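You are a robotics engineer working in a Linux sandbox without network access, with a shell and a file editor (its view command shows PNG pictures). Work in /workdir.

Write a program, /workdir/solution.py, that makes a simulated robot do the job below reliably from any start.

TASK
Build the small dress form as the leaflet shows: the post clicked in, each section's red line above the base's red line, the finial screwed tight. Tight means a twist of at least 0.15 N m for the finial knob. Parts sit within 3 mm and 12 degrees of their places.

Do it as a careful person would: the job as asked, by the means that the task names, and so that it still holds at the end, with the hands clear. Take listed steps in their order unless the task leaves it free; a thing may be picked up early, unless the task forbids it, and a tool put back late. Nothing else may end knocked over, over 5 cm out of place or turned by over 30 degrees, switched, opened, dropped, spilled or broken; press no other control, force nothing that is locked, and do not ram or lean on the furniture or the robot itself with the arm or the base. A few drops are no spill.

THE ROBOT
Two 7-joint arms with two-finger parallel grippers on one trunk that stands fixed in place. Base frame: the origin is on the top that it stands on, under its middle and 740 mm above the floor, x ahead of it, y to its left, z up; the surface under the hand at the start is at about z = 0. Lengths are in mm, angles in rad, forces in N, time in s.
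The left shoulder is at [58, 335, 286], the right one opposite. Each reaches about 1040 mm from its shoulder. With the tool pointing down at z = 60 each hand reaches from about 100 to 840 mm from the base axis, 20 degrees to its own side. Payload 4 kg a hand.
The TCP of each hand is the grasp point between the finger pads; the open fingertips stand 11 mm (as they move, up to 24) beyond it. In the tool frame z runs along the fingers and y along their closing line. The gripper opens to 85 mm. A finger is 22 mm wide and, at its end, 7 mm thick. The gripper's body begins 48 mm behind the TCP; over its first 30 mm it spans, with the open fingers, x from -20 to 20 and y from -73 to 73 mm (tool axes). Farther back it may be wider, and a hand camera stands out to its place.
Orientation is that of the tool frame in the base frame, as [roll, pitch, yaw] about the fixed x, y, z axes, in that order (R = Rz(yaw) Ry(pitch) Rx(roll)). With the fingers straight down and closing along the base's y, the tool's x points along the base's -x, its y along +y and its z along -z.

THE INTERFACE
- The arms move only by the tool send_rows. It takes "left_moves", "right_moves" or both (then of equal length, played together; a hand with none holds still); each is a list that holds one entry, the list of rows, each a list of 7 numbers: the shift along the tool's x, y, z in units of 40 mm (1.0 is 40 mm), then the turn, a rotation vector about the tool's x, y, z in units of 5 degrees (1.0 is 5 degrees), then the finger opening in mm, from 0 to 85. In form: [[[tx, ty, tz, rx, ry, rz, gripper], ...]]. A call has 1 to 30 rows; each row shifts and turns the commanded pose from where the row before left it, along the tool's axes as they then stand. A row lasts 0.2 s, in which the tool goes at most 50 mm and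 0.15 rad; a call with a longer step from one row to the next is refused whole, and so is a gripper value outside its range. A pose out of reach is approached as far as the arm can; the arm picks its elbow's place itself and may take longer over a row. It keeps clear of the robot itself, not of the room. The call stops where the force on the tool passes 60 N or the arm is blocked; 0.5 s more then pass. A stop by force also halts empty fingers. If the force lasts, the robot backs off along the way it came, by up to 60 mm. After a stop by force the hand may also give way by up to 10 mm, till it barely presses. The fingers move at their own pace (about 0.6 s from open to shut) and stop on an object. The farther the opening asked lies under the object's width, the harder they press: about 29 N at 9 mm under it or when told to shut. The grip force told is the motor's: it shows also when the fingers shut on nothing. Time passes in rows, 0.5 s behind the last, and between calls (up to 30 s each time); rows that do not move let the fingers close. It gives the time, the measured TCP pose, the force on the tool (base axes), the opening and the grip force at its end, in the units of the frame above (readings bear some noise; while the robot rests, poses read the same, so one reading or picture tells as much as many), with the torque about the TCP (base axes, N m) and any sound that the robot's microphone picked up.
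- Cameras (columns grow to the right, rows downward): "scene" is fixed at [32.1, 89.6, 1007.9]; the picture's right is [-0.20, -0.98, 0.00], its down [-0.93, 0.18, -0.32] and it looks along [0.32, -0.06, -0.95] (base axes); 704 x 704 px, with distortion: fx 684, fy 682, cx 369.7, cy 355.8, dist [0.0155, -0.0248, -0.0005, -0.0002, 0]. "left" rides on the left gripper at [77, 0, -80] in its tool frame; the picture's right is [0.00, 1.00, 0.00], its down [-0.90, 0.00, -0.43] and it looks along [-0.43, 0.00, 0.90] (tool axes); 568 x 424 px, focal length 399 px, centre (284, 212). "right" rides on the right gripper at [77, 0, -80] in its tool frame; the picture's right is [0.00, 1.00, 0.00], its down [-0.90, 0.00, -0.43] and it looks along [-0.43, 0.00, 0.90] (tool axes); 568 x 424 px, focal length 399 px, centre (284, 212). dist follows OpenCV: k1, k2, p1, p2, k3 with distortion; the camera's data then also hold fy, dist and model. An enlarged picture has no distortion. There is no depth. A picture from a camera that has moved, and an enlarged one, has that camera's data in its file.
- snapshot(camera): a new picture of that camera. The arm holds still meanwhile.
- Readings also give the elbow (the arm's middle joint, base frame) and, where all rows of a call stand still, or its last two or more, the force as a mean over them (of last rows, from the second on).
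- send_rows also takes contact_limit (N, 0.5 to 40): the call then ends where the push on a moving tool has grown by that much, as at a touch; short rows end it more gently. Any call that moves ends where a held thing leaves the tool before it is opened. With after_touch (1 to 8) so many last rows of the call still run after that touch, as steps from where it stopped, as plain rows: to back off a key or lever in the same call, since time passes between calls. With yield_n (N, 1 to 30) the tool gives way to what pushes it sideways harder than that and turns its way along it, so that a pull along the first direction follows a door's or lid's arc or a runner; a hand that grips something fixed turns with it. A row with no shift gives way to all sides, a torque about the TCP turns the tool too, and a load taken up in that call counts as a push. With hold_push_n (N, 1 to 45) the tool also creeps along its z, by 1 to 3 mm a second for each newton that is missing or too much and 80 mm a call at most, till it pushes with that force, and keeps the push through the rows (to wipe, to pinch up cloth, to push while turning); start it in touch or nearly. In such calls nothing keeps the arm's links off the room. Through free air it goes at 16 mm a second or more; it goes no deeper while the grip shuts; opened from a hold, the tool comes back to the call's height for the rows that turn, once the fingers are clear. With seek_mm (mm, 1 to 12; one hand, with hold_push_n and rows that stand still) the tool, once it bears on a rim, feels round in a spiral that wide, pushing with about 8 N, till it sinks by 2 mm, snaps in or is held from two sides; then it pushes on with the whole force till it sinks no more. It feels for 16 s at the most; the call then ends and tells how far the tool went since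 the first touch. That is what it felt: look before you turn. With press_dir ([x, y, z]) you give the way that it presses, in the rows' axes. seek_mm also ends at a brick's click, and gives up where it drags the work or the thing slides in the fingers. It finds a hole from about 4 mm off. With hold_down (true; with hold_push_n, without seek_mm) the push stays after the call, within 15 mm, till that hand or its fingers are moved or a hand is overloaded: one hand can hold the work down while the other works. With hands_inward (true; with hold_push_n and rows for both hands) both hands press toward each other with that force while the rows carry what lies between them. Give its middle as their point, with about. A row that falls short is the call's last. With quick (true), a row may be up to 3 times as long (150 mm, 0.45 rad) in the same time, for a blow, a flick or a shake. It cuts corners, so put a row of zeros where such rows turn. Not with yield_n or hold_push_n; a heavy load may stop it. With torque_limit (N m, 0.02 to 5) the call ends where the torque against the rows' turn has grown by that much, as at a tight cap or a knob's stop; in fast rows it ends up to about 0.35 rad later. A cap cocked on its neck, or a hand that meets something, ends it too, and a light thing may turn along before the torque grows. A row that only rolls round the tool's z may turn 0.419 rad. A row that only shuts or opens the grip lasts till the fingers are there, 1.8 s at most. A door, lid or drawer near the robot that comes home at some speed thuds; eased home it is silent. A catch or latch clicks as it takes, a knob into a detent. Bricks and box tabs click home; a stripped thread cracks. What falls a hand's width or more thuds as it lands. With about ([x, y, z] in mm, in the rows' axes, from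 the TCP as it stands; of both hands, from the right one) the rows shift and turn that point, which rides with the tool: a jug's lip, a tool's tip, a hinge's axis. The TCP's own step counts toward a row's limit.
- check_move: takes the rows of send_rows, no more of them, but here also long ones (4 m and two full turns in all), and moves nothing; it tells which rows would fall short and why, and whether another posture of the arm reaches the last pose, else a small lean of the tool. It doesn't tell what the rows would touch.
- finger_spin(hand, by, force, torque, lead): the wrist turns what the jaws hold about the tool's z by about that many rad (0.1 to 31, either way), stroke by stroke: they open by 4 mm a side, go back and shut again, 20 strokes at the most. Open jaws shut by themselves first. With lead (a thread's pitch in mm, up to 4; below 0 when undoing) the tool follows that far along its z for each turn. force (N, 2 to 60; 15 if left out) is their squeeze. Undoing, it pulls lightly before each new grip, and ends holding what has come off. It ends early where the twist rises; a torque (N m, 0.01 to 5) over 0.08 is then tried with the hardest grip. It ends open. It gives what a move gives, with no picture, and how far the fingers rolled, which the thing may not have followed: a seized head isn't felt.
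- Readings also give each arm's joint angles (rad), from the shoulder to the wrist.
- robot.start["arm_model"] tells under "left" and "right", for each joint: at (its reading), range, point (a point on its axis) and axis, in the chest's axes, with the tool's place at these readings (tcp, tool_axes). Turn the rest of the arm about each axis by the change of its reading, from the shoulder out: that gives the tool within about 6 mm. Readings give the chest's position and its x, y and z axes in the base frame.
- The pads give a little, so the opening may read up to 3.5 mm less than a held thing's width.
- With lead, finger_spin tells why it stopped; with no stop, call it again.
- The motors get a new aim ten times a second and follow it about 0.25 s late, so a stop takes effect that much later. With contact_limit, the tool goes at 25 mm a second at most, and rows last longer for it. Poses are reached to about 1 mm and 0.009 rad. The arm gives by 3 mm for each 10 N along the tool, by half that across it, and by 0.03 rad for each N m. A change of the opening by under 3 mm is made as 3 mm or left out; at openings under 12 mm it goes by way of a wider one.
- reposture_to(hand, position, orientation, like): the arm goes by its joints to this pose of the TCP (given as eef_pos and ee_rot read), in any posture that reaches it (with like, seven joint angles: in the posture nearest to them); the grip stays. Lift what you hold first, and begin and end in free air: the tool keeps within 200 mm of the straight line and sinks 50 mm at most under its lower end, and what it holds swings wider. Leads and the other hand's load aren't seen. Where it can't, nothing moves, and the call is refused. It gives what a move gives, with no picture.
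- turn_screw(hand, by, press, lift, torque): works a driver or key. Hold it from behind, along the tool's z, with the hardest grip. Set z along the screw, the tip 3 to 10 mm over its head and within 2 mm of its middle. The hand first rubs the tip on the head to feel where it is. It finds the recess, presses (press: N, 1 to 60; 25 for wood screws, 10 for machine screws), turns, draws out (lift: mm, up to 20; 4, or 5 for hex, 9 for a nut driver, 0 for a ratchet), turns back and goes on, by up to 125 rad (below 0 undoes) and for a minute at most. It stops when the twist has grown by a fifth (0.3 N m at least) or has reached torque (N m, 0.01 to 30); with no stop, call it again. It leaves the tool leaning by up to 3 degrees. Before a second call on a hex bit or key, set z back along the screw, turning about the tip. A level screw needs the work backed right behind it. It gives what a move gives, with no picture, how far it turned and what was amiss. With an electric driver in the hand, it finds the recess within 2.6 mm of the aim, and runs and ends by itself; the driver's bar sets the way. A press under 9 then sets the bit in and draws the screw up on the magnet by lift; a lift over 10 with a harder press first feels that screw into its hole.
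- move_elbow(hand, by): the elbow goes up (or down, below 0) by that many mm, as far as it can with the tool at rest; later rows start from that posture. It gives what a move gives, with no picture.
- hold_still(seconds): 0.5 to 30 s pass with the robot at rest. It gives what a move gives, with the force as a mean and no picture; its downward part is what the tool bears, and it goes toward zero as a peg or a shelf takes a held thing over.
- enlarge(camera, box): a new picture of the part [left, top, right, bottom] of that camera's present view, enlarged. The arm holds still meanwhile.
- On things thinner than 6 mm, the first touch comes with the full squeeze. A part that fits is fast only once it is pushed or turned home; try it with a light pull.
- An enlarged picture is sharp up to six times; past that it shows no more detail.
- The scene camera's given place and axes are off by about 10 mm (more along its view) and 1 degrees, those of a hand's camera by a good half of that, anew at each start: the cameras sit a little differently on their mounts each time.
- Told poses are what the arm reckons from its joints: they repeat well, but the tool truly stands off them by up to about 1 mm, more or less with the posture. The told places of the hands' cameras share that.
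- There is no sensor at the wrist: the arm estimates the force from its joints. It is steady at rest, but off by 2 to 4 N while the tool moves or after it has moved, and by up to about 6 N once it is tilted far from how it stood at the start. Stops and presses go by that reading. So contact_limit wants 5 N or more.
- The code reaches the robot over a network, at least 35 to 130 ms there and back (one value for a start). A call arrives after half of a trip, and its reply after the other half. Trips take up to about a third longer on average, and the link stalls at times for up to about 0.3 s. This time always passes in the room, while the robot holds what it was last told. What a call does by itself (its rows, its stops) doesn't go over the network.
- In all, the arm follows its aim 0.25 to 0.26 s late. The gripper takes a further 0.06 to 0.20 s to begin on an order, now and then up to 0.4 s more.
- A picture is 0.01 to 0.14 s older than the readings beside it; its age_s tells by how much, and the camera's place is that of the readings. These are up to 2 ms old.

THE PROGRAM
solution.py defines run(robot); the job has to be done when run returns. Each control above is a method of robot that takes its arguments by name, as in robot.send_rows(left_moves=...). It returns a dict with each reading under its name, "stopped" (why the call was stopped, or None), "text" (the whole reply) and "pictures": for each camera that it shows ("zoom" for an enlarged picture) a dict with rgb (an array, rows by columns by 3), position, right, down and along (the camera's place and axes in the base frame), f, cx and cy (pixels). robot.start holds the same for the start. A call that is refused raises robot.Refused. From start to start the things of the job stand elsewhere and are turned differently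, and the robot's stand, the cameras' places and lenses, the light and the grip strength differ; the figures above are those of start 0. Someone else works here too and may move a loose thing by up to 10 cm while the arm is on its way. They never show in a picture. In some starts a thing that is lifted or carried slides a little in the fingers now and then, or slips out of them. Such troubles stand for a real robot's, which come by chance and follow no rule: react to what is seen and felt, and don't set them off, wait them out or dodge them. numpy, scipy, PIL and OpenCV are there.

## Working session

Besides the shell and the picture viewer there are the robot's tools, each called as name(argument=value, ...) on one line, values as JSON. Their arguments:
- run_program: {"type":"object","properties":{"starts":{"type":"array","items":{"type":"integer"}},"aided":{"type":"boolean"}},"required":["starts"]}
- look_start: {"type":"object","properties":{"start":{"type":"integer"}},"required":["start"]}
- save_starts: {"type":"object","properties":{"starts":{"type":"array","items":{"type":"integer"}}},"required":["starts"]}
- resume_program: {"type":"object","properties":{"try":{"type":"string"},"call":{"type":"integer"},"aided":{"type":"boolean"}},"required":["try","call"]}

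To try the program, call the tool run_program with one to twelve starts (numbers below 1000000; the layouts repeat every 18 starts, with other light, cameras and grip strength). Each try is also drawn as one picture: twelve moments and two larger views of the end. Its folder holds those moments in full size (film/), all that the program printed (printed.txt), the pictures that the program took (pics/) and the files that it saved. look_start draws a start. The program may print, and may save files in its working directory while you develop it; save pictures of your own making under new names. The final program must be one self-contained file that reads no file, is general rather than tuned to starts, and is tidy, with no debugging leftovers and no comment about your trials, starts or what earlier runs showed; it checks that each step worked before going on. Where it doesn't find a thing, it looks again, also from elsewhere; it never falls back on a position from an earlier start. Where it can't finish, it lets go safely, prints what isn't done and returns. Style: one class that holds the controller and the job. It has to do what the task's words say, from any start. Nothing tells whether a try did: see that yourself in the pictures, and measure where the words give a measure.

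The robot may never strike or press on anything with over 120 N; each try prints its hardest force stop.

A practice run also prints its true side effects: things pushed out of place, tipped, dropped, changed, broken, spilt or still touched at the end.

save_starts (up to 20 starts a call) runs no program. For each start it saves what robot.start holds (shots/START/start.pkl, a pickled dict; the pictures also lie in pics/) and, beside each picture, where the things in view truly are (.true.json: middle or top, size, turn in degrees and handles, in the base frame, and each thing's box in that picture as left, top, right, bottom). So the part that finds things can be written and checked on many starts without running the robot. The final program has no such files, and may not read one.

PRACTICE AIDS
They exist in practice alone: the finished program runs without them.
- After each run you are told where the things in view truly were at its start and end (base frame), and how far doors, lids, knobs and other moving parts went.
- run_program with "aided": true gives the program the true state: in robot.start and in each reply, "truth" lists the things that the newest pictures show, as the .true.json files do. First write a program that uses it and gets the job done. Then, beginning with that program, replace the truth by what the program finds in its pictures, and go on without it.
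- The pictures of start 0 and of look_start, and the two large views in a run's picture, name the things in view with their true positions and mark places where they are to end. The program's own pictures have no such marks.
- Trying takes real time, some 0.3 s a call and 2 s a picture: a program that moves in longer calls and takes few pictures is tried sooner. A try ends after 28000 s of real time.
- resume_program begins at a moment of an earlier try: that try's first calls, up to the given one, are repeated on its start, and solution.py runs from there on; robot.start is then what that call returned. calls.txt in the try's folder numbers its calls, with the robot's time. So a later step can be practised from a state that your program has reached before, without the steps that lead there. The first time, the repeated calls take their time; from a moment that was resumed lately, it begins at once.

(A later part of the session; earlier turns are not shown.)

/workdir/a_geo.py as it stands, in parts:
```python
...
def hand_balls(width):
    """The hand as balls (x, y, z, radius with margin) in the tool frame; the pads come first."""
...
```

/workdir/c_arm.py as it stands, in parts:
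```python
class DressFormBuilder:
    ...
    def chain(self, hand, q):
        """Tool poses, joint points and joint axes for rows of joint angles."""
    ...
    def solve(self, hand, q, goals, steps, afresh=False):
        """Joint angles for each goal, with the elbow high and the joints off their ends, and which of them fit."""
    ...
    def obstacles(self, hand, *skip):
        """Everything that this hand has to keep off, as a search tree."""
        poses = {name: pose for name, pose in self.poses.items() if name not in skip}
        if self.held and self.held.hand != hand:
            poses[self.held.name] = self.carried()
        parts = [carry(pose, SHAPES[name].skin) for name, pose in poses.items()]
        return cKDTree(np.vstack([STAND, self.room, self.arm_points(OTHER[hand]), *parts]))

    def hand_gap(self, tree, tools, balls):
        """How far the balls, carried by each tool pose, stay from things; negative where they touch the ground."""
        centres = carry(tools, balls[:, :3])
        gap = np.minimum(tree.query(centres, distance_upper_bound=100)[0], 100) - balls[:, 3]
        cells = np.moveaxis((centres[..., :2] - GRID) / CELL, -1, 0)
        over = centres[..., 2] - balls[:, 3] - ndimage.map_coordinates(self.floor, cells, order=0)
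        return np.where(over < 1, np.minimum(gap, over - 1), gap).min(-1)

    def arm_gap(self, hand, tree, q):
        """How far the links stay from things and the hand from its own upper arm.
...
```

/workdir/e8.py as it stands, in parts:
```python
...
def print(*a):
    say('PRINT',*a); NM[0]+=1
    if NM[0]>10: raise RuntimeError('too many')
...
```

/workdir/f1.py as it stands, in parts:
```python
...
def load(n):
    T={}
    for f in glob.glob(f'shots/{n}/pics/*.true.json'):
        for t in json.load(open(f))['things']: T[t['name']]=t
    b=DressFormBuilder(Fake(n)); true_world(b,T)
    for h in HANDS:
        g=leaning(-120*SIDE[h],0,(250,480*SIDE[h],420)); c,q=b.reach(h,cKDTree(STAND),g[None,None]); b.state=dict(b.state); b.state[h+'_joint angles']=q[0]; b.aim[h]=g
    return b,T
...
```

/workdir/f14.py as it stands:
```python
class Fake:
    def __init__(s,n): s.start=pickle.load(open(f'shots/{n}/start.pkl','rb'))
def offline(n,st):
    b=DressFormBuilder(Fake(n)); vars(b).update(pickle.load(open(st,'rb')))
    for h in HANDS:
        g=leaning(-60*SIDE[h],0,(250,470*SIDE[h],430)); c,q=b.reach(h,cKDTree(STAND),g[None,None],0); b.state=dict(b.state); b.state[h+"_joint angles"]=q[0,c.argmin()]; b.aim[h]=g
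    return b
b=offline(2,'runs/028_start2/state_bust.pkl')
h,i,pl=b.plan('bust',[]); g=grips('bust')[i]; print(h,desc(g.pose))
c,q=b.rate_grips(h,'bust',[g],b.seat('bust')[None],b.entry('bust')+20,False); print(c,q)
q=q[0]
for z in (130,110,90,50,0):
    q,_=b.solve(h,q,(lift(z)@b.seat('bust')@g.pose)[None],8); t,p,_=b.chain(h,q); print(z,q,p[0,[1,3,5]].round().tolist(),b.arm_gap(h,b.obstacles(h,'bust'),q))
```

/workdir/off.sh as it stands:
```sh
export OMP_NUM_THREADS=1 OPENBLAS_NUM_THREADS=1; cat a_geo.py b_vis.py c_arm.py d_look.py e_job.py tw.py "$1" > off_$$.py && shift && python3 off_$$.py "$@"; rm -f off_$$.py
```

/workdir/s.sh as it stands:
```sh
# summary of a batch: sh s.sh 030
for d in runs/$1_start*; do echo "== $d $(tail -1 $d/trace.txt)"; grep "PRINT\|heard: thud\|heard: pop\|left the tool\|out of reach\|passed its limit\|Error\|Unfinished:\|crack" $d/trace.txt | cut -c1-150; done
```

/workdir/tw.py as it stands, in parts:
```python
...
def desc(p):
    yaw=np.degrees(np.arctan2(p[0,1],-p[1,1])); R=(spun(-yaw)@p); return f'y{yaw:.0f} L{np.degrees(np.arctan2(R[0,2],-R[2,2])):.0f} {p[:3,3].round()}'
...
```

run_program(starts=[25,30,31,32,33,34,35,18,19,21,23,26])

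```text
start 25: the program ran to its end; ended at 1117 s after 440 calls; force stops 0; side effects: none; picture: runs/036_start25/film.png
truly, at the start (base frame, mm): dress form base middle [319.0, 8.0, 14.0], turned -97.0 degrees; hip section middle [334.0, 249.0, 32.0], turned 84.0 degrees; waist section middle [426.0, 202.0, 29.0], turned 98.0 degrees; bust section middle [166.0, 201.0, 26.0], turned -19.0 degrees; shoulder section middle [340.0, 358.0, 33.0], turned 97.0 degrees; neck disc middle [299.0, -209.0, 14.0], turned -74.0 degrees; form post middle [347.0, -240.0, 27.0], turned 0.0 degrees; finial knob middle [149.0, -182.0, 13.0], turned 113.0 degrees; dress form leaflet middle [562.0, 10.0, 133.0], turned -90.0 degrees; torso parts board middle [302.0, 260.0, 5.0], turned -90.0 degrees; post parts board middle [302.0, -240.0, 14.0], turned -90.0 degrees; blue sample shorts middle [300.0, 543.0, 31.0], its own corners (two of the hem, then the upper outer ends) [[258.0, 503.0, 1.0], [385.0, 531.0, 2.0], [350.0, 580.0, 2.0], [214.0, 590.0, 1.0]], the middle of its top edge [303.0, 651.0, 4.0], 23% lying open
truly, at the end (base frame, mm): dress form base middle [319.0, 8.0, 14.0], turned -97.0 degrees; hip section middle [320.0, 7.0, 77.0], turned -97.0 degrees; waist section middle [319.0, 7.0, 122.0], turned -99.0 degrees; bust section middle [317.0, 8.0, 165.0], turned -98.0 degrees; shoulder section middle [318.0, 8.0, 210.0], turned -98.0 degrees; neck disc middle [299.0, -209.0, 14.0], turned -74.0 degrees; form post middle [319.0, 8.0, 132.0], turned 83.0 degrees; finial knob middle [149.0, -182.0, 13.0], turned 113.0 degrees; blue sample shorts middle [300.0, 543.0, 31.0], its own corners (two of the hem, then the upper outer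 ends) [[258.0, 503.0, 1.0], [385.0, 531.0, 2.0], [350.0, 580.0, 2.0], [214.0, 590.0, 1.0]], the middle of its top edge [303.0, 651.0, 4.0], 23% lying open; post parts board middle [302.0, -240.0, 14.0], turned -90.0 degrees

start 30: the program ran to its end; ended at 1826 s after 734 calls; force stops 0; side effects: none; picture: runs/036_start30/film.png
truly, at the start (base frame, mm): dress form base middle [310.0, -34.0, 14.0], turned 12.0 degrees; hip section middle [197.0, 297.0, 32.0], turned 5.0 degrees; waist section middle [373.0, 175.0, 32.0], turned 178.0 degrees; bust section middle [323.0, 313.0, 30.0], turned 74.0 degrees; shoulder section middle [436.0, 305.0, 30.0], turned 33.0 degrees; neck disc middle [271.0, -417.0, 14.0], turned 112.0 degrees; form post middle [326.0, -314.0, 27.0], turned -2.0 degrees; finial knob middle [221.0, -202.0, 22.0], turned -95.0 degrees; torso parts board middle [302.0, 210.0, 5.0], turned -90.0 degrees; dress form leaflet middle [550.0, -42.0, 133.0], turned -87.0 degrees; post parts board middle [281.0, -313.0, 14.0], turned -92.0 degrees; blue sample shorts middle [299.0, 493.0, 31.0], its own corners (two of the hem, then the upper outer ends) [[258.0, 453.0, 1.0], [385.0, 481.0, 2.0], [349.0, 530.0, 2.0], [214.0, 540.0, 1.0]], the middle of its top edge [303.0, 601.0, 4.0], 23% lying open
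truly, at the end (base frame, mm): dress form base middle [310.0, -34.0, 14.0], turned 12.0 degrees; hip section middle [310.0, -32.0, 77.0], turned 9.0 degrees; waist section middle [310.0, -35.0, 122.0], turned 9.0 degrees; bust section middle [311.0, -37.0, 165.0], turned 9.0 degrees; shoulder section middle [311.0, -34.0, 210.0], turned 10.0 degrees; neck disc middle [311.0, -34.0, 239.0], turned 128.0 degrees; form post middle [310.0, -34.0, 132.0], turned -171.0 degrees; finial knob middle [310.0, -34.0, 261.0], turned -6.0 degrees; blue sample shorts middle [299.0, 493.0, 31.0], its own corners (two of the hem, then the upper outer ends) [[258.0, 453.0, 1.0], [385.0, 481.0, 2.0], [349.0, 530.0, 2.0], [214.0, 540.0, 1.0]], the middle of its top edge [303.0, 601.0, 4.0], 23% lying open

start 31: the program ran to its end; ended at 1407 s after 508 calls; force stops 0; side effects: none; picture: runs/036_start31/film.png
truly, at the start (base frame, mm): dress form base middle [255.0, 12.0, 14.0], turned -104.0 degrees; hip section middle [256.0, 220.0, 32.0], turned 70.0 degrees; waist section middle [351.0, 213.0, 32.0], turned 172.0 degrees; bust section middle [124.0, 204.0, 27.0], turned 66.0 degrees; shoulder section middle [338.0, 383.0, 33.0], turned -143.0 degrees; neck disc middle [163.0, -277.0, 14.0], turned -153.0 degrees; form post middle [293.0, -249.0, 27.0], turned -3.0 degrees; finial knob middle [342.0, -205.0, 22.0], turned -68.0 degrees; dress form leaflet middle [504.0, -69.0, 133.0], turned -89.0 degrees; torso parts board middle [252.0, 260.0, 5.0], turned -90.0 degrees; blue sample shorts middle [250.0, 543.0, 31.0], its own corners (two of the hem, then the upper outer ends) [[208.0, 503.0, 1.0], [335.0, 531.0, 2.0], [300.0, 580.0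, 2.0], [164.0, 590.0, 1.0]], the middle of its top edge [253.0, 651.0, 4.0], 23% lying open; post parts board middle [248.0, -246.0, 14.0], turned -93.0 degrees
truly, at the end (base frame, mm): dress form base middle [255.0, 12.0, 14.0], turned -104.0 degrees; hip section middle [256.0, 11.0, 77.0], turned -106.0 degrees; waist section middle [255.0, 12.0, 122.0], turned -106.0 degrees; bust section middle [253.0, 12.0, 165.0], turned -105.0 degrees; shoulder section middle [255.0, 12.0, 210.0], turned -106.0 degrees; neck disc middle [255.0, 12.0, 239.0], turned -135.0 degrees; finial knob middle [255.0, 12.0, 261.0], turned 74.0 degrees; blue sample shorts middle [250.0, 543.0, 31.0], its own corners (two of the hem, then the upper outer ends) [[208.0, 503.0, 1.0], [335.0, 531.0, 2.0], [300.0, 580.0, 2.0], [164.0, 590.0, 1.0]], the middle of its top edge [253.0, 651.0, 4.0], 23% lying open

start 32: the program ran to its end; ended at 1706 s after 657 calls; force stops 0; side effects: none; picture: runs/036_start32/film.png
truly, at the start (base frame, mm): dress form base middle [353.0, -133.0, 14.0], turned -17.0 degrees; hip section middle [427.0, 158.0, 32.0], turned 17.0 degrees; waist section middle [269.0, 115.0, 32.0], turned -170.0 degrees; bust section middle [319.0, 210.0, 30.0], turned 166.0 degrees; shoulder section middle [459.0, 252.0, 32.0], turned -173.0 degrees; neck disc middle [248.0, -347.0, 14.0], turned 108.0 degrees; form post middle [390.0, -387.0, 27.0], turned 3.0 degrees; finial knob middle [259.0, -474.0, 22.0], turned 165.0 degrees; torso parts board middle [340.0, 128.0, 5.0], turned -92.0 degrees; dress form leaflet middle [605.0, -136.0, 133.0], turned -90.0 degrees; blue sample shorts middle [349.0, 393.0, 31.0], its own corners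 (two of the hem, then the upper outer ends) [[308.0, 353.0, 1.0], [435.0, 381.0, 2.0], [400.0, 430.0, 2.0], [264.0, 440.0, 1.0]], the middle of its top edge [353.0, 501.0, 4.0], 23% lying open; post parts board middle [345.0, -389.0, 14.0], turned -87.0 degrees
truly, at the end (base frame, mm): dress form base middle [352.0, -134.0, 14.0], turned -18.0 degrees; hip section middle [352.0, -133.0, 77.0], turned -20.0 degrees; waist section middle [352.0, -135.0, 122.0], turned -20.0 degrees; bust section middle [351.0, -136.0, 165.0], turned -19.0 degrees; shoulder section middle [352.0, -135.0, 210.0], turned -20.0 degrees; neck disc middle [353.0, -134.0, 239.0], turned 116.0 degrees; form post middle [352.0, -134.0, 132.0], turned -20.0 degrees; finial knob middle [352.0, -134.0, 261.0], turned -84.0 degrees; blue sample shorts middle [349.0, 393.0, 31.0], its own corners (two of the hem, then the upper outer ends) [[308.0, 353.0, 1.0], [435.0, 381.0, 2.0], [400.0, 430.0, 2.0], [264.0, 440.0, 1.0]], the middle of its top edge [353.0, 501.0, 4.0], 23% lying open; post parts board middle [345.0, -389.0, 14.0], turned -87.0 degrees

start 33: the program ran to its end; ended at 1335 s after 487 calls; force stops 0; side effects: none; picture: runs/036_start33/film.png
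truly, at the start (base frame, mm): dress form base middle [342.0, -41.0, 14.0], turned -89.0 degrees; hip section middle [175.0, 272.0, 29.0], turned 133.0 degrees; waist section middle [400.0, 167.0, 32.0], turned 79.0 degrees; bust section middle [168.0, 161.0, 26.0], turned -17.0 degrees; shoulder section middle [374.0, 314.0, 33.0], turned 140.0 degrees; neck disc middle [206.0, -159.0, 14.0], turned 171.0 degrees; form post middle [320.0, -301.0, 27.0], turned -5.0 degrees; finial knob middle [200.0, -361.0, 22.0], turned -37.0 degrees; torso parts board middle [301.0, 222.0, 5.0], turned -90.0 degrees; dress form leaflet middle [558.0, -51.0, 133.0], turned -93.0 degrees; post parts board middle [275.0, -296.0, 14.0], turned -95.0 degrees; blue sample shorts middle [300.0, 493.0, 31.0], its own corners (two of the hem, then the upper outer ends) [[258.0, 453.0, 1.0], [385.0, 481.0, 2.0], [350.0, 530.0, 2.0], [214.0, 540.0, 1.0]], the middle of its top edge [303.0, 601.0, 4.0], 23% lying open
truly, at the end (base frame, mm): dress form base middle [342.0, -41.0, 14.0], turned -89.0 degrees; hip section middle [343.0, -41.0, 77.0], turned -91.0 degrees; waist section middle [342.0, -42.0, 122.0], turned -88.0 degrees; bust section middle [339.0, -41.0, 165.0], turned -89.0 degrees; shoulder section middle [341.0, -42.0, 210.0], turned -91.0 degrees; neck disc middle [342.0, -42.0, 239.0], turned -141.0 degrees; form post middle [342.0, -41.0, 132.0], turned 89.0 degrees; finial knob middle [342.0, -41.0, 261.0], turned 81.0 degrees; blue sample shorts middle [300.0, 493.0, 31.0], its own corners (two of the hem, then the upper outer ends) [[258.0, 453.0, 1.0], [385.0, 481.0, 2.0], [350.0, 530.0, 2.0], [214.0, 540.0, 1.0]], the middle of its top edge [303.0, 601.0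, 4.0], 23% lying open

start 34: the program ran to its end; ended at 1269 s after 477 calls; force stops 0; side effects: none; picture: runs/036_start34/film.png
truly, at the start (base frame, mm): dress form base middle [366.0, -93.0, 14.0], turned -6.0 degrees; hip section middle [208.0, 254.0, 29.0], turned 48.0 degrees; waist section middle [376.0, 157.0, 32.0], turned -52.0 degrees; bust section middle [247.0, 100.0, 30.0], turned 40.0 degrees; shoulder section middle [433.0, 287.0, 33.0], turned 27.0 degrees; neck disc middle [253.0, -321.0, 14.0], turned 48.0 degrees; form post middle [385.0, -358.0, 27.0], turned 3.0 degrees; finial knob middle [435.0, -356.0, 22.0], turned -99.0 degrees; torso parts board middle [328.0, 160.0, 5.0], turned -92.0 degrees; dress form leaflet middle [605.0, -121.0, 133.0], turned -93.0 degrees; blue sample shorts middle [349.0, 443.0, 31.0], its own corners (two of the hem, then the upper outer ends) [[308.0, 403.0, 1.0], [435.0, 431.0, 2.0], [400.0, 480.0, 2.0], [264.0, 490.0, 1.0]], the middle of its top edge [353.0, 551.0, 4.0], 23% lying open; post parts board middle [340.0, -360.0, 14.0], turned -87.0 degrees
truly, at the end (base frame, mm): dress form base middle [366.0, -93.0, 14.0], turned -6.0 degrees; hip section middle [366.0, -91.0, 77.0], turned -6.0 degrees; waist section middle [366.0, -93.0, 122.0], turned -8.0 degrees; bust section middle [366.0, -95.0, 165.0], turned -8.0 degrees; shoulder section middle [367.0, -93.0, 210.0], turned -9.0 degrees; neck disc middle [367.0, -93.0, 239.0], turned 60.0 degrees; form post middle [366.0, -93.0, 132.0], turned 172.0 degrees; finial knob middle [366.0, -93.0, 261.0], turned 132.0 degrees; blue sample shorts middle [349.0, 443.0, 31.0], its own corners (two of the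 hem, then the upper outer ends) [[308.0, 403.0, 1.0], [435.0, 431.0, 2.0], [400.0, 480.0, 2.0], [264.0, 490.0, 1.0]], the middle of its top edge [353.0, 551.0, 4.0], 23% lying open; post parts board middle [340.0, -360.0, 14.0], turned -87.0 degrees

start 35: the program ran to its end; ended at 1482 s after 567 calls; force stops 0; side effects: none; picture: runs/036_start35/film.png
truly, at the start (base frame, mm): dress form base middle [279.0, -25.0, 14.0], turned -91.0 degrees; hip section middle [248.0, 335.0, 32.0], turned -119.0 degrees; waist section middle [358.0, 153.0, 32.0], turned -113.0 degrees; bust section middle [172.0, 184.0, 26.0], turned -50.0 degrees; shoulder section middle [396.0, 292.0, 33.0], turned -92.0 degrees; neck disc middle [262.0, -291.0, 14.0], turned -16.0 degrees; form post middle [341.0, -287.0, 27.0], turned -1.0 degrees; finial knob middle [275.0, -400.0, 22.0], turned 21.0 degrees; dress form leaflet middle [559.0, -56.0, 133.0], turned -90.0 degrees; torso parts board middle [314.0, 229.0, 5.0], turned -98.0 degrees; post parts board middle [296.0, -287.0, 14.0], turned -91.0 degrees; blue sample shorts middle [299.0, 493.0, 31.0], its own corners (two of the hem, then the upper outer ends) [[258.0, 453.0, 1.0], [385.0, 481.0, 2.0], [349.0, 530.0, 2.0], [214.0, 540.0, 1.0]], the middle of its top edge [303.0, 601.0, 4.0], 23% lying open
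truly, at the end (base frame, mm): dress form base middle [279.0, -25.0, 14.0], turned -91.0 degrees; hip section middle [280.0, -25.0, 77.0], turned -92.0 degrees; waist section middle [278.0, -24.0, 122.0], turned -93.0 degrees; bust section middle [276.0, -24.0, 165.0], turned -95.0 degrees; shoulder section middle [279.0, -25.0, 210.0], turned -92.0 degrees; neck disc middle [279.0, -25.0, 239.0], turned -25.0 degrees; form post middle [279.0, -25.0, 132.0], turned -93.0 degrees; finial knob middle [279.0, -25.0, 261.0], turned -90.0 degrees; blue sample shorts middle [299.0, 493.0, 31.0], its own corners (two of the hem, then the upper outer ends) [[258.0, 453.0, 1.0], [385.0, 481.0, 2.0], [349.0, 530.0, 2.0], [214.0, 540.0, 1.0]], the middle of its top edge [303.0, 601.0, 4.0], 23% lying open

start 18: the program ran to its end; ended at 1471 s after 553 calls; force stops 0; side effects: none; picture: runs/036_start18/film.png
truly, at the start (base frame, mm): dress form base middle [397.0, 10.0, 14.0], turned 89.0 degrees; hip section middle [248.0, 357.0, 31.0], turned 27.0 degrees; waist section middle [417.0, 219.0, 32.0], turned -106.0 degrees; bust section middle [292.0, 233.0, 30.0], turned 61.0 degrees; shoulder section middle [490.0, 341.0, 30.0], turned 113.0 degrees; neck disc middle [276.0, -204.0, 14.0], turned 70.0 degrees; form post middle [408.0, -278.0, 27.0], turned -1.0 degrees; finial knob middle [333.0, -268.0, 22.0], turned 151.0 degrees; dress form leaflet middle [608.0, -20.0, 133.0], turned -87.0 degrees; torso parts board middle [363.0, 288.0, 5.0], turned -91.0 degrees; post parts board middle [363.0, -277.0, 14.0], turned -91.0 degrees; blue sample shorts middle [349.0, 543.0, 31.0], its own corners (two of the hem, then the upper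 outer ends) [[308.0, 503.0, 1.0], [435.0, 531.0, 2.0], [399.0, 580.0, 2.0], [264.0, 590.0, 1.0]], the middle of its top edge [353.0, 651.0, 4.0], 23% lying open
truly, at the end (base frame, mm): dress form base middle [397.0, 10.0, 14.0], turned 88.0 degrees; hip section middle [396.0, 9.0, 77.0], turned 86.0 degrees; waist section middle [397.0, 10.0, 122.0], turned 83.0 degrees; bust section middle [399.0, 9.0, 165.0], turned 84.0 degrees; shoulder section middle [397.0, 9.0, 210.0], turned 89.0 degrees; neck disc middle [397.0, 9.0, 239.0], turned 98.0 degrees; form post middle [397.0, 10.0, 132.0], turned 86.0 degrees; finial knob middle [397.0, 10.0, 261.0], turned 161.0 degrees; blue sample shorts middle [349.0, 543.0, 31.0], its own corners (two of the hem, then the upper outer ends) [[308.0, 503.0, 1.0], [435.0, 531.0, 2.0], [399.0, 580.0, 2.0], [264.0, 590.0, 1.0]], the middle of its top edge [353.0, 651.0, 4.0], 23% lying open

start 19: the program ran to its end; ended at 1429 s after 521 calls; force stops 0; side effects: none; picture: runs/036_start19/film.png
truly, at the start (base frame, mm): dress form base middle [320.0, -50.0, 14.0], turned -94.0 degrees; hip section middle [194.0, 261.0, 32.0], turned 128.0 degrees; waist section middle [453.0, 209.0, 23.0], turned -98.0 degrees; bust section middle [191.0, 141.0, 30.0], turned -112.0 degrees; shoulder section middle [393.0, 322.0, 30.0], turned 122.0 degrees; neck disc middle [304.0, -376.0, 14.0], turned -88.0 degrees; form post middle [360.0, -335.0, 27.0], turned 0.0 degrees; finial knob middle [240.0, -379.0, 22.0], turned 68.0 degrees; dress form leaflet middle [542.0, -107.0, 133.0], turned -91.0 degrees; post parts board middle [315.0, -335.0, 14.0], turned -90.0 degrees; torso parts board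 middle [276.0, 195.0, 5.0], turned -85.0 degrees
truly, at the end (base frame, mm): dress form base middle [320.0, -50.0, 14.0], turned -94.0 degrees; hip section middle [322.0, -50.0, 77.0], turned -98.0 degrees; waist section middle [320.0, -49.0, 122.0], turned -95.0 degrees; bust section middle [318.0, -50.0, 165.0], turned -96.0 degrees; shoulder section middle [320.0, -50.0, 210.0], turned -99.0 degrees; neck disc middle [320.0, -49.0, 239.0], turned -62.0 degrees; finial knob middle [320.0, -50.0, 261.0], turned -58.0 degrees; blue sample shorts middle [299.0, 493.0, 31.0], its own corners (two of the hem, then the upper outer ends) [[258.0, 453.0, 1.0], [385.0, 481.0, 2.0], [349.0, 530.0, 2.0], [214.0, 540.0, 1.0]], the middle of its top edge [303.0, 601.0, 4.0], 23% lying open

start 21: the program ran to its end; ended at 1959 s after 760 calls; force stops 0; side effects: none; picture: runs/036_start21/film.png
truly, at the start (base frame, mm): dress form base middle [221.0, -95.0, 14.0], turned 166.0 degrees; hip section middle [214.0, 280.0, 32.0], turned -2.0 degrees; waist section middle [316.0, 118.0, 32.0], turned -99.0 degrees; bust section middle [201.0, 90.0, 30.0], turned -25.0 degrees; shoulder section middle [351.0, 247.0, 33.0], turned 17.0 degrees; neck disc middle [211.0, -306.0, 14.0], turned 145.0 degrees; form post middle [275.0, -344.0, 27.0], turned 1.0 degrees; finial knob middle [171.0, -444.0, 22.0], turned 145.0 degrees; dress form leaflet middle [484.0, -108.0, 133.0], turned -88.0 degrees; torso parts board middle [252.0, 160.0, 5.0], turned -90.0 degrees; post parts board middle [230.0, -345.0, 14.0], turned -89.0 degrees; blue sample shorts middle [250.0, 443.0, 31.0], its own corners (two of the hem, then the upper outer ends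) [[208.0, 403.0, 1.0], [335.0, 431.0, 2.0], [300.0, 480.0, 2.0], [164.0, 490.0, 1.0]], the middle of its top edge [253.0, 551.0, 4.0], 23% lying open
truly, at the end (base frame, mm): dress form base middle [221.0, -95.0, 14.0], turned 166.0 degrees; hip section middle [214.0, 280.0, 32.0], turned -2.0 degrees; waist section middle [316.0, 118.0, 32.0], turned -99.0 degrees; bust section middle [201.0, 90.0, 30.0], turned -25.0 degrees; shoulder section middle [351.0, 247.0, 33.0], turned 17.0 degrees; neck disc middle [192.0, -311.0, 14.0], turned 138.0 degrees; form post middle [300.0, -364.0, 16.0], turned 4.0 degrees; finial knob middle [138.0, -440.0, 22.0], turned 59.0 degrees; blue sample shorts middle [250.0, 443.0, 31.0], its own corners (two of the hem, then the upper outer ends) [[208.0, 403.0, 1.0], [335.0, 431.0, 2.0], [300.0, 480.0, 2.0], [164.0, 490.0, 1.0]], the middle of its top edge [253.0, 551.0, 4.0], 23% lying open; post parts board middle [205.0, -352.0, 14.0], turned -96.0 degrees

start 23: the program ran to its end; ended at 1593 s after 605 calls; force stops 0; side effects: none; picture: runs/036_start23/film.png
truly, at the start (base frame, mm): dress form base middle [198.0, -42.0, 14.0], turned -164.0 degrees; hip section middle [228.0, 337.0, 32.0], turned 61.0 degrees; waist section middle [289.0, 147.0, 32.0], turned -50.0 degrees; bust section middle [182.0, 150.0, 30.0], turned 75.0 degrees; shoulder section middle [376.0, 286.0, 31.0], turned -153.0 degrees; neck disc middle [170.0, -382.0, 11.0], turned 93.0 degrees; form post middle [328.0, -333.0, 27.0], turned -6.0 degrees; finial knob middle [198.0, -320.0, 22.0], turned 26.0 degrees; dress form leaflet middle [518.0, -34.0, 133.0], turned -90.0 degrees; torso parts board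 middle [252.0, 210.0, 5.0], turned -90.0 degrees; post parts board middle [283.0, -329.0, 14.0], turned -96.0 degrees; blue sample shorts middle [250.0, 493.0, 31.0], its own corners (two of the hem, then the upper outer ends) [[208.0, 453.0, 1.0], [335.0, 481.0, 2.0], [300.0, 530.0, 2.0], [164.0, 540.0, 1.0]], the middle of its top edge [253.0, 601.0, 4.0], 23% lying open
truly, at the end (base frame, mm): dress form base middle [198.0, -42.0, 14.0], turned -164.0 degrees; hip section middle [198.0, -43.0, 77.0], turned -166.0 degrees; waist section middle [198.0, -41.0, 122.0], turned -167.0 degrees; bust section middle [198.0, -39.0, 165.0], turned -169.0 degrees; shoulder section middle [198.0, -42.0, 210.0], turned -168.0 degrees; neck disc middle [198.0, -43.0, 239.0], turned 97.0 degrees; finial knob middle [198.0, -42.0, 261.0], turned -69.0 degrees; blue sample shorts middle [250.0, 493.0, 31.0], its own corners (two of the hem, then the upper outer ends) [[208.0, 453.0, 1.0], [335.0, 481.0, 2.0], [300.0, 530.0, 2.0], [164.0, 540.0, 1.0]], the middle of its top edge [253.0, 601.0, 4.0], 23% lying open; post parts board middle [283.0, -329.0, 14.0], turned -96.0 degrees

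start 26: the program ran to its end; ended at 1434 s after 534 calls; force stops 0; side effects: none; picture: runs/036_start26/film.png
truly, at the start (base frame, mm): dress form base middle [215.0, 55.0, 14.0], turned 165.0 degrees; hip section middle [187.0, 439.0, 32.0], turned -38.0 degrees; waist section middle [332.0, 260.0, 32.0], turned 20.0 degrees; bust section middle [200.0, 262.0, 30.0], turned -28.0 degrees; shoulder section middle [410.0, 388.0, 24.0], turned 141.0 degrees; neck disc middle [218.0, -160.0, 14.0], turned -104.0 degrees; form post middle [297.0, -190.0, 27.0], turned 0.0 degrees; finial knob middle [158.0, -173.0, 22.0], turned -118.0 degrees; dress form leaflet middle [514.0, 76.0, 133.0], turned -89.0 degrees; torso parts board middle [256.0, 329.0, 5.0], turned -93.0 degrees; blue sample shorts middle [249.0, 593.0, 31.0], its own corners (two of the hem, then the upper outer ends) [[208.0, 553.0, 1.0], [335.0, 581.0, 2.0], [299.0, 630.0, 2.0], [164.0, 640.0, 1.0]], the middle of its top edge [253.0, 701.0, 4.0], 23% lying open; post parts board middle [252.0, -190.0, 14.0], turned -90.0 degrees
truly, at the end (base frame, mm): dress form base middle [215.0, 55.0, 14.0], turned 165.0 degrees; hip section middle [214.0, 54.0, 77.0], turned 162.0 degrees; waist section middle [216.0, 55.0, 122.0], turned 163.0 degrees; bust section middle [216.0, 57.0, 165.0], turned 162.0 degrees; shoulder section middle [215.0, 55.0, 210.0], turned 163.0 degrees; neck disc middle [215.0, 55.0, 239.0], turned -80.0 degrees; form post middle [215.0, 55.0, 132.0], turned -17.0 degrees; finial knob middle [215.0, 55.0, 261.0], turned -5.0 degrees; blue sample shorts middle [249.0, 593.0, 31.0], its own corners (two of the hem, then the upper outer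 ends) [[208.0, 553.0, 1.0], [335.0, 581.0, 2.0], [299.0, 630.0, 2.0], [164.0, 640.0, 1.0]], the middle of its top edge [253.0, 701.0, 4.0], 23% lying open; torso parts board middle [256.0, 329.0, 5.0], turned -93.0 degrees
```

```bash
cd /workdir; sh s.sh 036; cat v/ga.txt v/gb.txt | grep -c " ok "; cat v/ga.txt v/gb.txt | grep -v " ok " | cut -c1-220
```

```text
== runs/036_start18 END calls 553 t 1470.8 cpu 147 ['post', 'hip', 'waist', 'bust', 'shoulder', 'disc', 'finial']
     ! 334 771.6 reposture_to ['heard: thud', 'stopped (left hand): the held thing left the tool; the commanded pose is now the measured one']
PRINT shoulder: it slipped out of the fingers; trying again
PRINT The dress form is built.
== runs/036_start19 END calls 521 t 1429.1 cpu 150 ['post', 'hip', 'waist', 'bust', 'shoulder', 'disc', 'finial']
     ! 388 938.9 send_rows ['stopped in row 6 (right hand): the held thing left the tool; the commanded pose is now the measured one']
PRINT finial: it slipped out of the fingers; trying again
PRINT The dress form is built.
== runs/036_start21 END calls 760 t 1959.1 cpu 383 []
PRINT post: there is no view of it; trying again
PRINT post: it does not go into its place; trying again
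PRINT post: the fingers did not close on it; trying again
PRINT post: something is in the fingers' way; trying again
PRINT post: the fingers did not close on it; trying again
PRINT post: there is no view of it; trying again
PRINT post: it does not go into its place; trying again
PRINT post: there is no view of it; trying again
PRINT post: no hand can get at it; trying again
PRINT post: no hand can get at it; trying again
PRINT post: no hand can get at it; trying again
    if NM[0]>10: raise RuntimeError('too many')
RuntimeError: too many
== runs/036_start23 END calls 605 t 1592.9 cpu 197 ['post', 'hip', 'waist', 'bust', 'shoulder', 'disc', 'finial']
PRINT post: something is in the fingers' way; trying again
PRINT post: something is in the fingers' way; trying again
     ! 235 545.7 send_rows ["right hand out of reach, approached as far as the arm can: row 3 (row 3: the arm would meet the robot's body; short by 5.
PRINT The dress form is built.
== runs/036_start25 END calls 440 t 1116.8 cpu 285 ['post', 'hip', 'waist', 'bust']
PRINT shoulder: there is no view of it; trying again
PRINT shoulder: there is no view of it; trying again
PRINT shoulder: there is no view of it; trying again
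PRINT shoulder: there is no view of it; trying again
PRINT shoulder: there is no view of it; trying again
PRINT Stopped, since shoulder: there is no view of it. Not in place: shoulder, disc, finial.
== runs/036_start26 END calls 534 t 1434.2 cpu 175 ['post', 'hip', 'waist', 'bust', 'shoulder', 'disc', 'finial']
PRINT The dress form is built.
== runs/036_start30 END calls 734 t 1826.2 cpu 225 ['post', 'hip', 'waist', 'bust', 'shoulder', 'disc', 'finial']
     ! 230 504.7 reposture_to ['heard: thud', 'stopped (right hand): the held thing left the tool; the commanded pose is now the measured one']
PRINT waist: it slipped out of the fingers; trying again
PRINT disc: it is no longer where it was; trying again
     ! 643 1439.7 send_rows ['stopped in row 9 (right hand): the held thing left the tool; the commanded pose is now the measured one']
PRINT finial: it slipped out of the fingers; trying again
PRINT The dress form is built.
== runs/036_start31 END calls 508 t 1406.5 cpu 165 ['post', 'hip', 'waist', 'bust', 'shoulder', 'disc', 'finial']
PRINT The dress form is built.
== runs/036_start32 END calls 657 t 1705.9 cpu 221 ['post', 'hip', 'waist', 'bust', 'shoulder', 'disc', 'finial']
PRINT post: the fingers did not close on it; trying again
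PRINT waist: it is no longer where it was; trying again
PRINT The dress form is built.
== runs/036_start33 END calls 487 t 1335.2 cpu 151 ['post', 'hip', 'waist', 'bust', 'shoulder', 'disc', 'finial']
PRINT The dress form is built.
== runs/036_start34 END calls 477 t 1269.3 cpu 129 ['post', 'hip', 'waist', 'bust', 'shoulder', 'disc', 'finial']
PRINT The dress form is built.
== runs/036_start35 END calls 567 t 1482.2 cpu 172 ['post', 'hip', 'waist', 'bust', 'shoulder', 'disc', 'finial']
PRINT waist: it is no longer where it was; trying again
PRINT The dress form is built.
51
d7 L17 post [ 277.4 -129.7   11.3] tilt 92.0 yaw -119.0 FAIL no plan legs 0 calls 4 path 8 short 0 cpu 17 []
d19 L5 disc [ 89.6 -46.7  16. ] tilt 90.0 yaw -17.8 FAIL no plan legs 0 calls 4 path 7 short 0 cpu 13 []
```

```bash
cd /workdir && sed -n '/install post/,$p' runs/036_start21/trace.txt | grep -v "^ [23]\. \|-> \|locate post 2\|refused\|survey\|rec base" | cut -c1-160 | head -100
```

```text
[82 t164] install post
  plan right y90 L-45 [ 0.  9. 89.] w 13.6 32 None
[83 t172] take right post .
    fit 0 take post 2 0.78 [-0.15  0.5   1.92  1.52  0.26  1.02] [ 276.7 -345.1   26.2] tilt 91.1 yaw 1.2
    fit 1 take post 4 0.77 [ 0.03 -0.59 -0.28  0.16 -0.01 -0.6 ] [ 276.7 -344.7   25.5] tilt 91.4 yaw 1.2
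    jaws 0 14.1 27.0
    fit 2 check_hold post 1 0.87 [ 0.96 -1.32 -0.57 -0.95 -0.08  0.03] [ 278.6 -343.6   84.3] tilt 90.7 yaw 1.3
[101 t206] bring . 38.0
[104 t218] line_up .
    way left 12 None None 5.9
    way left 12 None None 6.5
    way left 12 None None 8.1
PRINT post: there is no view of it; trying again
[108 t227] recover post
[108 t227] put_back
[111 t255] bring . 60 .
[114 t268] set_down .
    steer True [ 274.14 -222.74   33.4 ] [ 0.  0. -0.] [0.8, 1.3, -1.2]
     ! 116 273.0 send_rows ['stopped in row 7 (right hand): contact']
     ! 118 275.5 send_rows ['stopped in row 6 (right hand): contact']
    steer False [ 274.14 -222.74   23.4 ] [0.  0.  6.7] [0.4, 2.1, -0.9]
    release [ 274.14 -222.74   30.13] [0.4, 2.1, -0.9]
    fit 3 recover base 2 0.74 [-0.74  0.14  0.24 -0.01 -0.   -0.08] [221.8 -95.3  14.2] tilt 0.0 yaw 166.1
[126 t292] locate post
[135 t316] search ['post'] [ 274. -223.   28.]
    rec post 3 0.54 [ 276.4 -343.4   27.9] tilt 89.7 yaw 1.2
  plan right y90 L-35 [ 0.  7. 91.] w 13.6 32 None
[148 t344] take right post .
    fit 8 take post 2 0.61 [-0.03  0.28  1.11  0.45  0.37  1.53] [ 276.5 -344.5   28.1] tilt 90.2 yaw 1.6
    fit 9 take post 4 0.68 [ 0.   -0.06 -0.01  0.09 -0.06  0.27] [ 276.4 -344.3   27.8] tilt 90.3 yaw 1.5
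    jaws 0 14.1 26.6
    fit 10 check_hold post 1 0.67 [ 1.18  1.21 -1.44  0.75  0.14  0.22] [ 277.4 -343.3   90. ] tilt 90.7 yaw 1.2
[166 t377] bring . 38.0
[169 t390] line_up .
    way left 12 None None 5.9
    fit 11 line_up base 2 0.80 [ 0.51 -0.18 -0.33  0.    0.02  0.23] [221.4 -95.   13.7] tilt 0.0 yaw 166.3
    fit 13 hold_in post 2 0.74 [-0.33 -0.9  -0.51  5.35 -0.39 -2.33] [220.8 -97.4 169.4] tilt 5.4 yaw -16.3
    steer True [221.37 -95.05  48.  ] [-0.  0.  0.] [0.3, -1.6, -2.4]
    way left 12 None None 6.5
    way left 12 None None 5.0
    fit 15 line_up base 2 0.82 [ 0.07  0.25 -0.5   0.    0.01  0.07] [221.2 -95.3  13.5] tilt 0.0 yaw 166.4
    fit 17 hold_in post 2 0.82 [-3.64 -2.88 -3.21  0.5   0.1  -1.84] [217.1 -97.1 166.8] tilt 0.5 yaw -15.5
    steer True [221.24 -95.28  48.  ] [0. 0. 0.] [-0.5, -1.7, -2.7]
    steer True [221.24 -95.28  31.  ] [ 0. -0. -0.] [-0.8, -0.5, -0.2]
[189 t449] click_post
     ! 190 451.0 send_rows ['stopped in row 7 (right hand): contact']
     ! 192 453.6 send_rows ['stopped in row 5 (right hand): contact']
    steer False [221.24 -95.28  16.  ] [0.  0.  8.8] [-0.5, -0.6, -1.7]
     ! 193 470.7 send_rows ['the right tool went since the first touch: [3.2, 1.0, -1.2]']
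    press (15,) {'seek_mm': 3} [223.77 -93.32  23.44] 13.4 [-2.8, -0.1, 8.6]
[194 t472] line_up .
    way left 12 None None 4.7
    fit 19 line_up base 2 0.81 [-0.19 -0.15 -0.25 -0.    0.02  0.04] [221.5 -95.2  13.7] tilt 0.0 yaw 166.4
    fit 21 hold_in post 2 0.74 [3.65 0.98 4.48 1.74 0.48 1.77] [228.4 -95.5 171.1] tilt 1.8 yaw -11.9
    steer True [221.46 -95.17  48.  ] [0. 0. 0.] [1.4, -0.2, -1.4]
    way left 12 None None 5.4
    way left 12 None None 5.5
    way left 12 2 2 5.1
    fit 23 line_up base 2 0.83 [ 0.39  0.22 -0.64  0.    0.01 -0.01] [221.  -95.3  13.4] tilt 0.0 yaw 166.4
    fit 25 hold_in post 2 0.81 [-3.8  -2.68 -3.31  0.41 -0.57 -1.45] [217.  -96.9 166.7] tilt 0.7 yaw -15.0
    steer True [221.04 -95.3   48.  ] [0. 0. 0.] [0.4, -1.0, -2.7]
    steer True [221.04 -95.3   31.  ] [0. 0. 0.] [0.0, -0.8, -0.8]
[216 t543] click_post
     ! 217 545.7 send_rows ['stopped in row 8 (right hand): contact']
     ! 219 548.2 send_rows ['stopped in row 5 (right hand): contact']
    steer False [221.04 -95.3   16.  ] [ 0.  -0.   8.8] [0.9, -2.0, -1.9]
     ! 220 565.3 send_rows ['the right tool went since the first touch: [2.7, -4.2, -1.3]']
    press (15,) {'seek_mm': 3} [224.25 -99.5   23.09] 13.1 [0.5, 0.0, 4.4]
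[221 t567] line_up .
    way left 12 None None 6.3
    way left 12 None None 6.5
    fit 27 line_up base 2 0.82 [-0.21  0.07 -0.72  0.    0.01  0.01] [221.2 -95.4  13.3] tilt 0.0 yaw 166.4
    fit 29 hold_in post 2 0.80 [-0.51 -2.68 -1.55  3.74  0.13  0.58] [ 222.  -103.1  168.4] tilt 3.9 yaw -13.8
    steer True [221.23 -95.42  48.  ] [ 0. -0.  0.] [-0.2, -1.6, -2.0]
    way left 12 None None 6.1
    way left 12 None None 5.5
    way left 3 0 5 2.4
    fit 31 line_up base 2 0.82 [-0.01 -0.18 -0.55  0.01  0.01 -0.02] [221.3 -95.2  13.5] tilt 0.0 yaw 166.4
    fit 33 hold_in post 2 0.80 [ 0.45  0.99 -0.53 -0.41  0.3   0.71] [222.  -94.5 169.5] tilt 0.5 yaw -12.9
    steer True [221.28 -95.25  48.  ] [0. 0. 0.] [0.5, 0.0, -3.3]
    steer True [221.28 -95.25  31.  ] [0. 0. 0.] [0.3, -0.6, -1.5]
[248 t654] click_post
     ! 249 656.3 send_rows ['stopped in row 8 (right hand): contact']
     ! 251 658.9 send_rows ['stopped in row 5 (right hand): contact']
    steer False [221.28 -95.25  16.  ] [0.  0.  5.5] [-0.2, -1.8, 1.0]
     ! 252 676.0 send_rows ['the right tool went since the first touch: [1.9, -1.9, -1.6]']
    press (15,) {'seek_mm': 3} [222.47 -97.66  19.9 ] 9.9 [-0.2, 0.3, 5.3]
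    press (30,) {} [ 221.94 -101.99   16.84] 6.8 [-1.5, -5.1, 21.6]
    press (42,) {} [222.17 -98.23  -3.26] -13.3 [-0.1, -0.7, -1.5]
PRINT post: it does not go into its place; trying again
[255 t681] recover post
[255 t681] put_back
[255 t681] bring . 60 .
[258 t694] set_down .
    steer True [ 273.24 -222.37   33.44] [0. 0. 0.] [2.2, 0.4, -0.6]
     ! 260 699.0 send_rows ['stopped in row 10 (right hand): contact']
     ! 262 701.8 send_rows ['stopped in row 7 (right hand): contact']
    steer False [ 273.24 -222.37   23.44] [0.  0.  3.6] [0.6, -0.1, -0.6]
    release [ 273.24 -222.37   27.03] [0.6, -0.1, -0.6]
    fit 35 recover base 2 0.73 [-0.47 -0.19  0.06 -0.01 -0.   -0.22] [221.8 -95.2  14.1] tilt 0.0 yaw 166.2
```

```bash
cd /workdir && sed -n '/install shoulder/,$p' runs/036_start25/trace.txt | grep -v "^ [23]\. \|-> \|locate post 2\|refused\|survey\|rec base" | cut -c1-160 | head -40; grep -c "None None" runs/036_start*/trace.txt
```

```text
[324 t756] install shoulder
  plan left y0 L0 [ 0.  0. 60.] w 25.8 50 None
[326 t762] take left shoulder .
    fit 44 take shoulder 2 0.68 [-0.92  0.69 -0.74 -0.2   0.52  0.34] [339.7 357.9  32.8] tilt 0.3 yaw 97.6
    fit 45 take shoulder 4 0.67 [-0.   -0.07  0.   -0.01 -0.04 -0.06] [339.9 358.   33.2] tilt 0.5 yaw 97.5
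    jaws 0 22.8 30.1
    jaws 22.3 25.2 6.6
    fit 46 check_hold shoulder 1 0.49 [-1.52  1.6  -1.53  2.48  0.09 -2.19] [339.4 356.6  91.6] tilt 2.4 yaw 95.5
[343 t787] bring . 88.19999999999999
[346 t798] line_up .
    way right 12 0 5 4.8
    fit 47 line_up post 2 0.68 [-0.25 -0.01 -0.65 -0.    0.   -0.04] [318.7   8.7 131.3] tilt 0.0 yaw -97.0
    fit 49 hold_in shoulder 2 0.36 [-0.02 -1.98 -0.21 -2.22 -0.86  3.01] [317.    8.8 297.8] tilt 2.4 yaw -93.9
    way right 9 None None 3.7
    steer True [318.7    8.66 274.  ] [0. 0. 0.] [-1.0, 1.0, 0.8]
    steer True [318.7    8.66 257.  ] [0. 0. 0.] [0.3, 0.5, 2.0]
[363 t846] thread
     ! 364 848.1 send_rows ['stopped in row 6 (left hand): contact']
     ! 366 853.1 send_rows ['stopped in row 19 (left hand): contact']
    steer False [318.7    8.66 229.2 ] [ 0.  -0.   4.2] [-1.3, 0.7, 3.2]
     ! 367 863.8 send_rows ['the left tool went since the first touch: [-0.6, -0.1, -48.5]', 'stopped in row 3 (left hand): it sank and bears again, or is held 
    press (8,) {'seek_mm': 3} [316.83   7.94 184.45] -1.4 [-0.7, 0.2, 5.6]
     ! 368 864.9 send_rows ['stopped in row 2 (left hand): contact']
    release [316.83   7.94 184.85] [0.2, 0.2, 1.9]
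[370 t868] locate shoulder
    way right 12 None None 5.9
    way right 12 None None 5.8
    way right 12 None None 5.5
PRINT shoulder: there is no view of it; trying again
[374 t875] recover shoulder
    way right 9 None None 5.0
    fit 51 recover base 2 0.66 [ 0.36  0.36  0.49  0.    0.   -0.03] [319.    8.3  14.5] tilt 0.0 yaw -97.0
[384 t920] locate shoulder
    way right 12 None None 5.2
    way right 12 None None 5.7
    way right 12 None None 6.4
PRINT shoulder: there is no view of it; trying again
[388 t926] recover shoulder
    way right 9 None None 5.0
    fit 52 recover base 2 0.71 [-0.04  0.17  0.55 -0.    0.    0.  ] [319.2   8.3  14.6] tilt 0.0 yaw -97.0
runs/036_start18/trace.txt:0
runs/036_start19/trace.txt:0
runs/036_start21/trace.txt:22
runs/036_start23/trace.txt:1
runs/036_start25/trace.txt:27
runs/036_start26/trace.txt:4
runs/036_start30/trace.txt:0
runs/036_start31/trace.txt:2
runs/036_start32/trace.txt:1
runs/036_start33/trace.txt:2
runs/036_start34/trace.txt:0
runs/036_start35/trace.txt:1
```

View /workdir/runs/036_start21/log1.png

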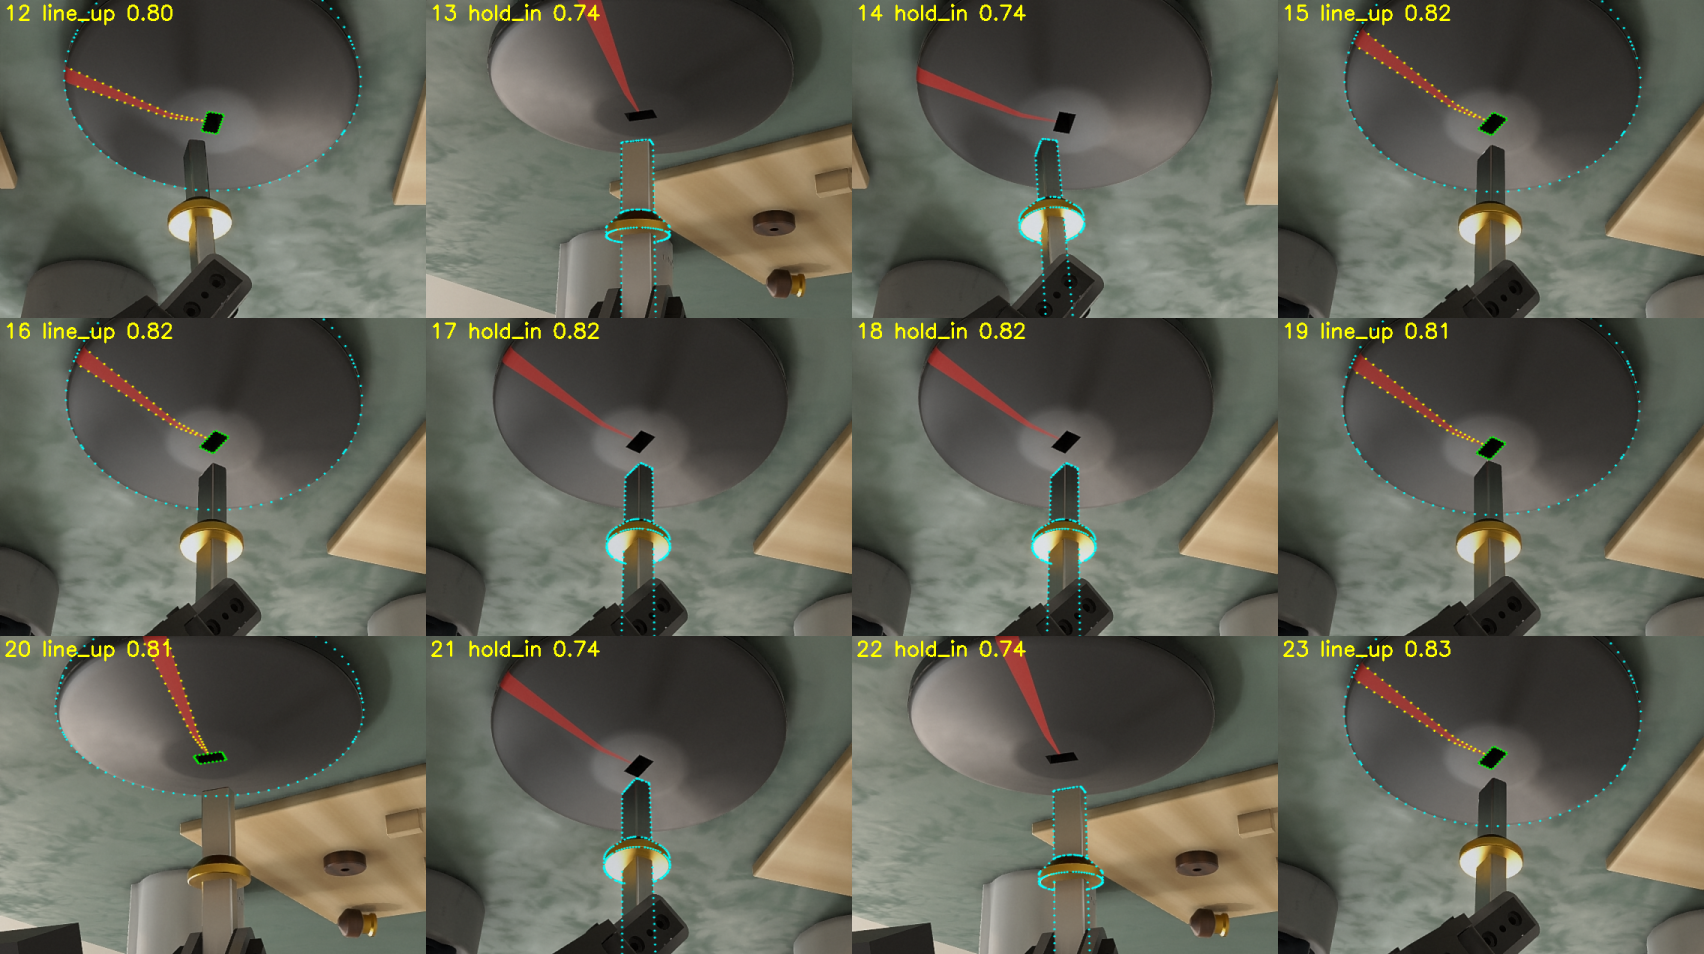

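```bash
cd /workdir && cat > f24.py <<'EOF'
exec(open('f14.py').read().split("b=offline")[0])
b=offline(7,'runs/036_start25/state.pkl'); st=pickle.load(open('runs/036_start25/state.pkl','rb'))
h='right'; T=np.array(b.trail[h][-14:]); tree=b.obstacles(h); balls=hand_balls(40)
tools=b.chain(h,T)[0]
for q,t,a,g in zip(T,tools,b.arm_gap(h,tree,T),b.hand_gap(tree,tools,balls)): print(q,desc(t),round(a),round(g))
print(desc(st['aim'][h]))
q,ok=b.solve(h,T[-1:],st['aim'][h][None],6); print(q,ok)
t,p,ax=b.chain(h,q); print(p[0].round())
EOF
sh off.sh f24.py
```

```text
[-2.44  0.56  1.94  2.11  1.01  1.32 -1.83] y20 L85 [129. -61. 525.] 172 44
[-2.17  0.32  2.48  1.98  0.5   1.23  1.73] y-160 L-40 [149. -54. 396.] 152 44
[-2.12  0.3   2.5   1.98  0.52  1.24  1.7 ] y-160 L-40 [149. -53. 397.] 153 44
[-2.39  0.22  2.59  1.93  0.26  1.16  2.1 ] y-160 L-25 [184. -41. 361.] 159 44
[-2.34  0.21  2.62  1.93  0.28  1.16  2.08] y-160 L-25 [184. -40. 361.] 160 44
[-2.39  0.22  2.59  1.93  0.26  1.16  2.1 ] y-160 L-25 [185. -41. 361.] 159 44
[-2.34  0.21  2.62  1.93  0.28  1.16  2.08] y-160 L-25 [185. -40. 361.] 160 44
[-2.39  0.22  2.59  1.93  0.26  1.16  2.1 ] y-160 L-25 [185. -41. 361.] 159 44
[-2.34  0.21  2.62  1.93  0.28  1.16  2.08] y-160 L-25 [184. -40. 361.] 160 44
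[-2.39  0.22  2.59  1.93  0.26  1.16  2.1 ] y-160 L-25 [185. -41. 361.] 159 44
[-2.34  0.21  2.62  1.93  0.28  1.16  2.08] y-160 L-25 [184. -40. 361.] 160 44
[-2.39  0.22  2.59  1.93  0.26  1.16  2.1 ] y-160 L-25 [184. -41. 361.] 159 44
[-2.34  0.21  2.62  1.93  0.28  1.16  2.08] y-160 L-25 [185. -40. 361.] 160 44
[-2.39  0.22  2.59  1.93  0.26  1.16  2.1 ] y-160 L-25 [185. -41. 361.] 159 44
y-160 L-25 [184. -41. 361.]
[[-2.39  0.23  2.59  1.94  0.26  1.15  2.1 ]] [ True]
[[  60. -330.  158.]
 [  56. -326.  286.]
 [  18. -354.  491.]
 [ -23. -384.  695.]
 [  31. -186.  659.]
 [  60.  -86.  641.]
 [ 127.  -61.  489.]]
```

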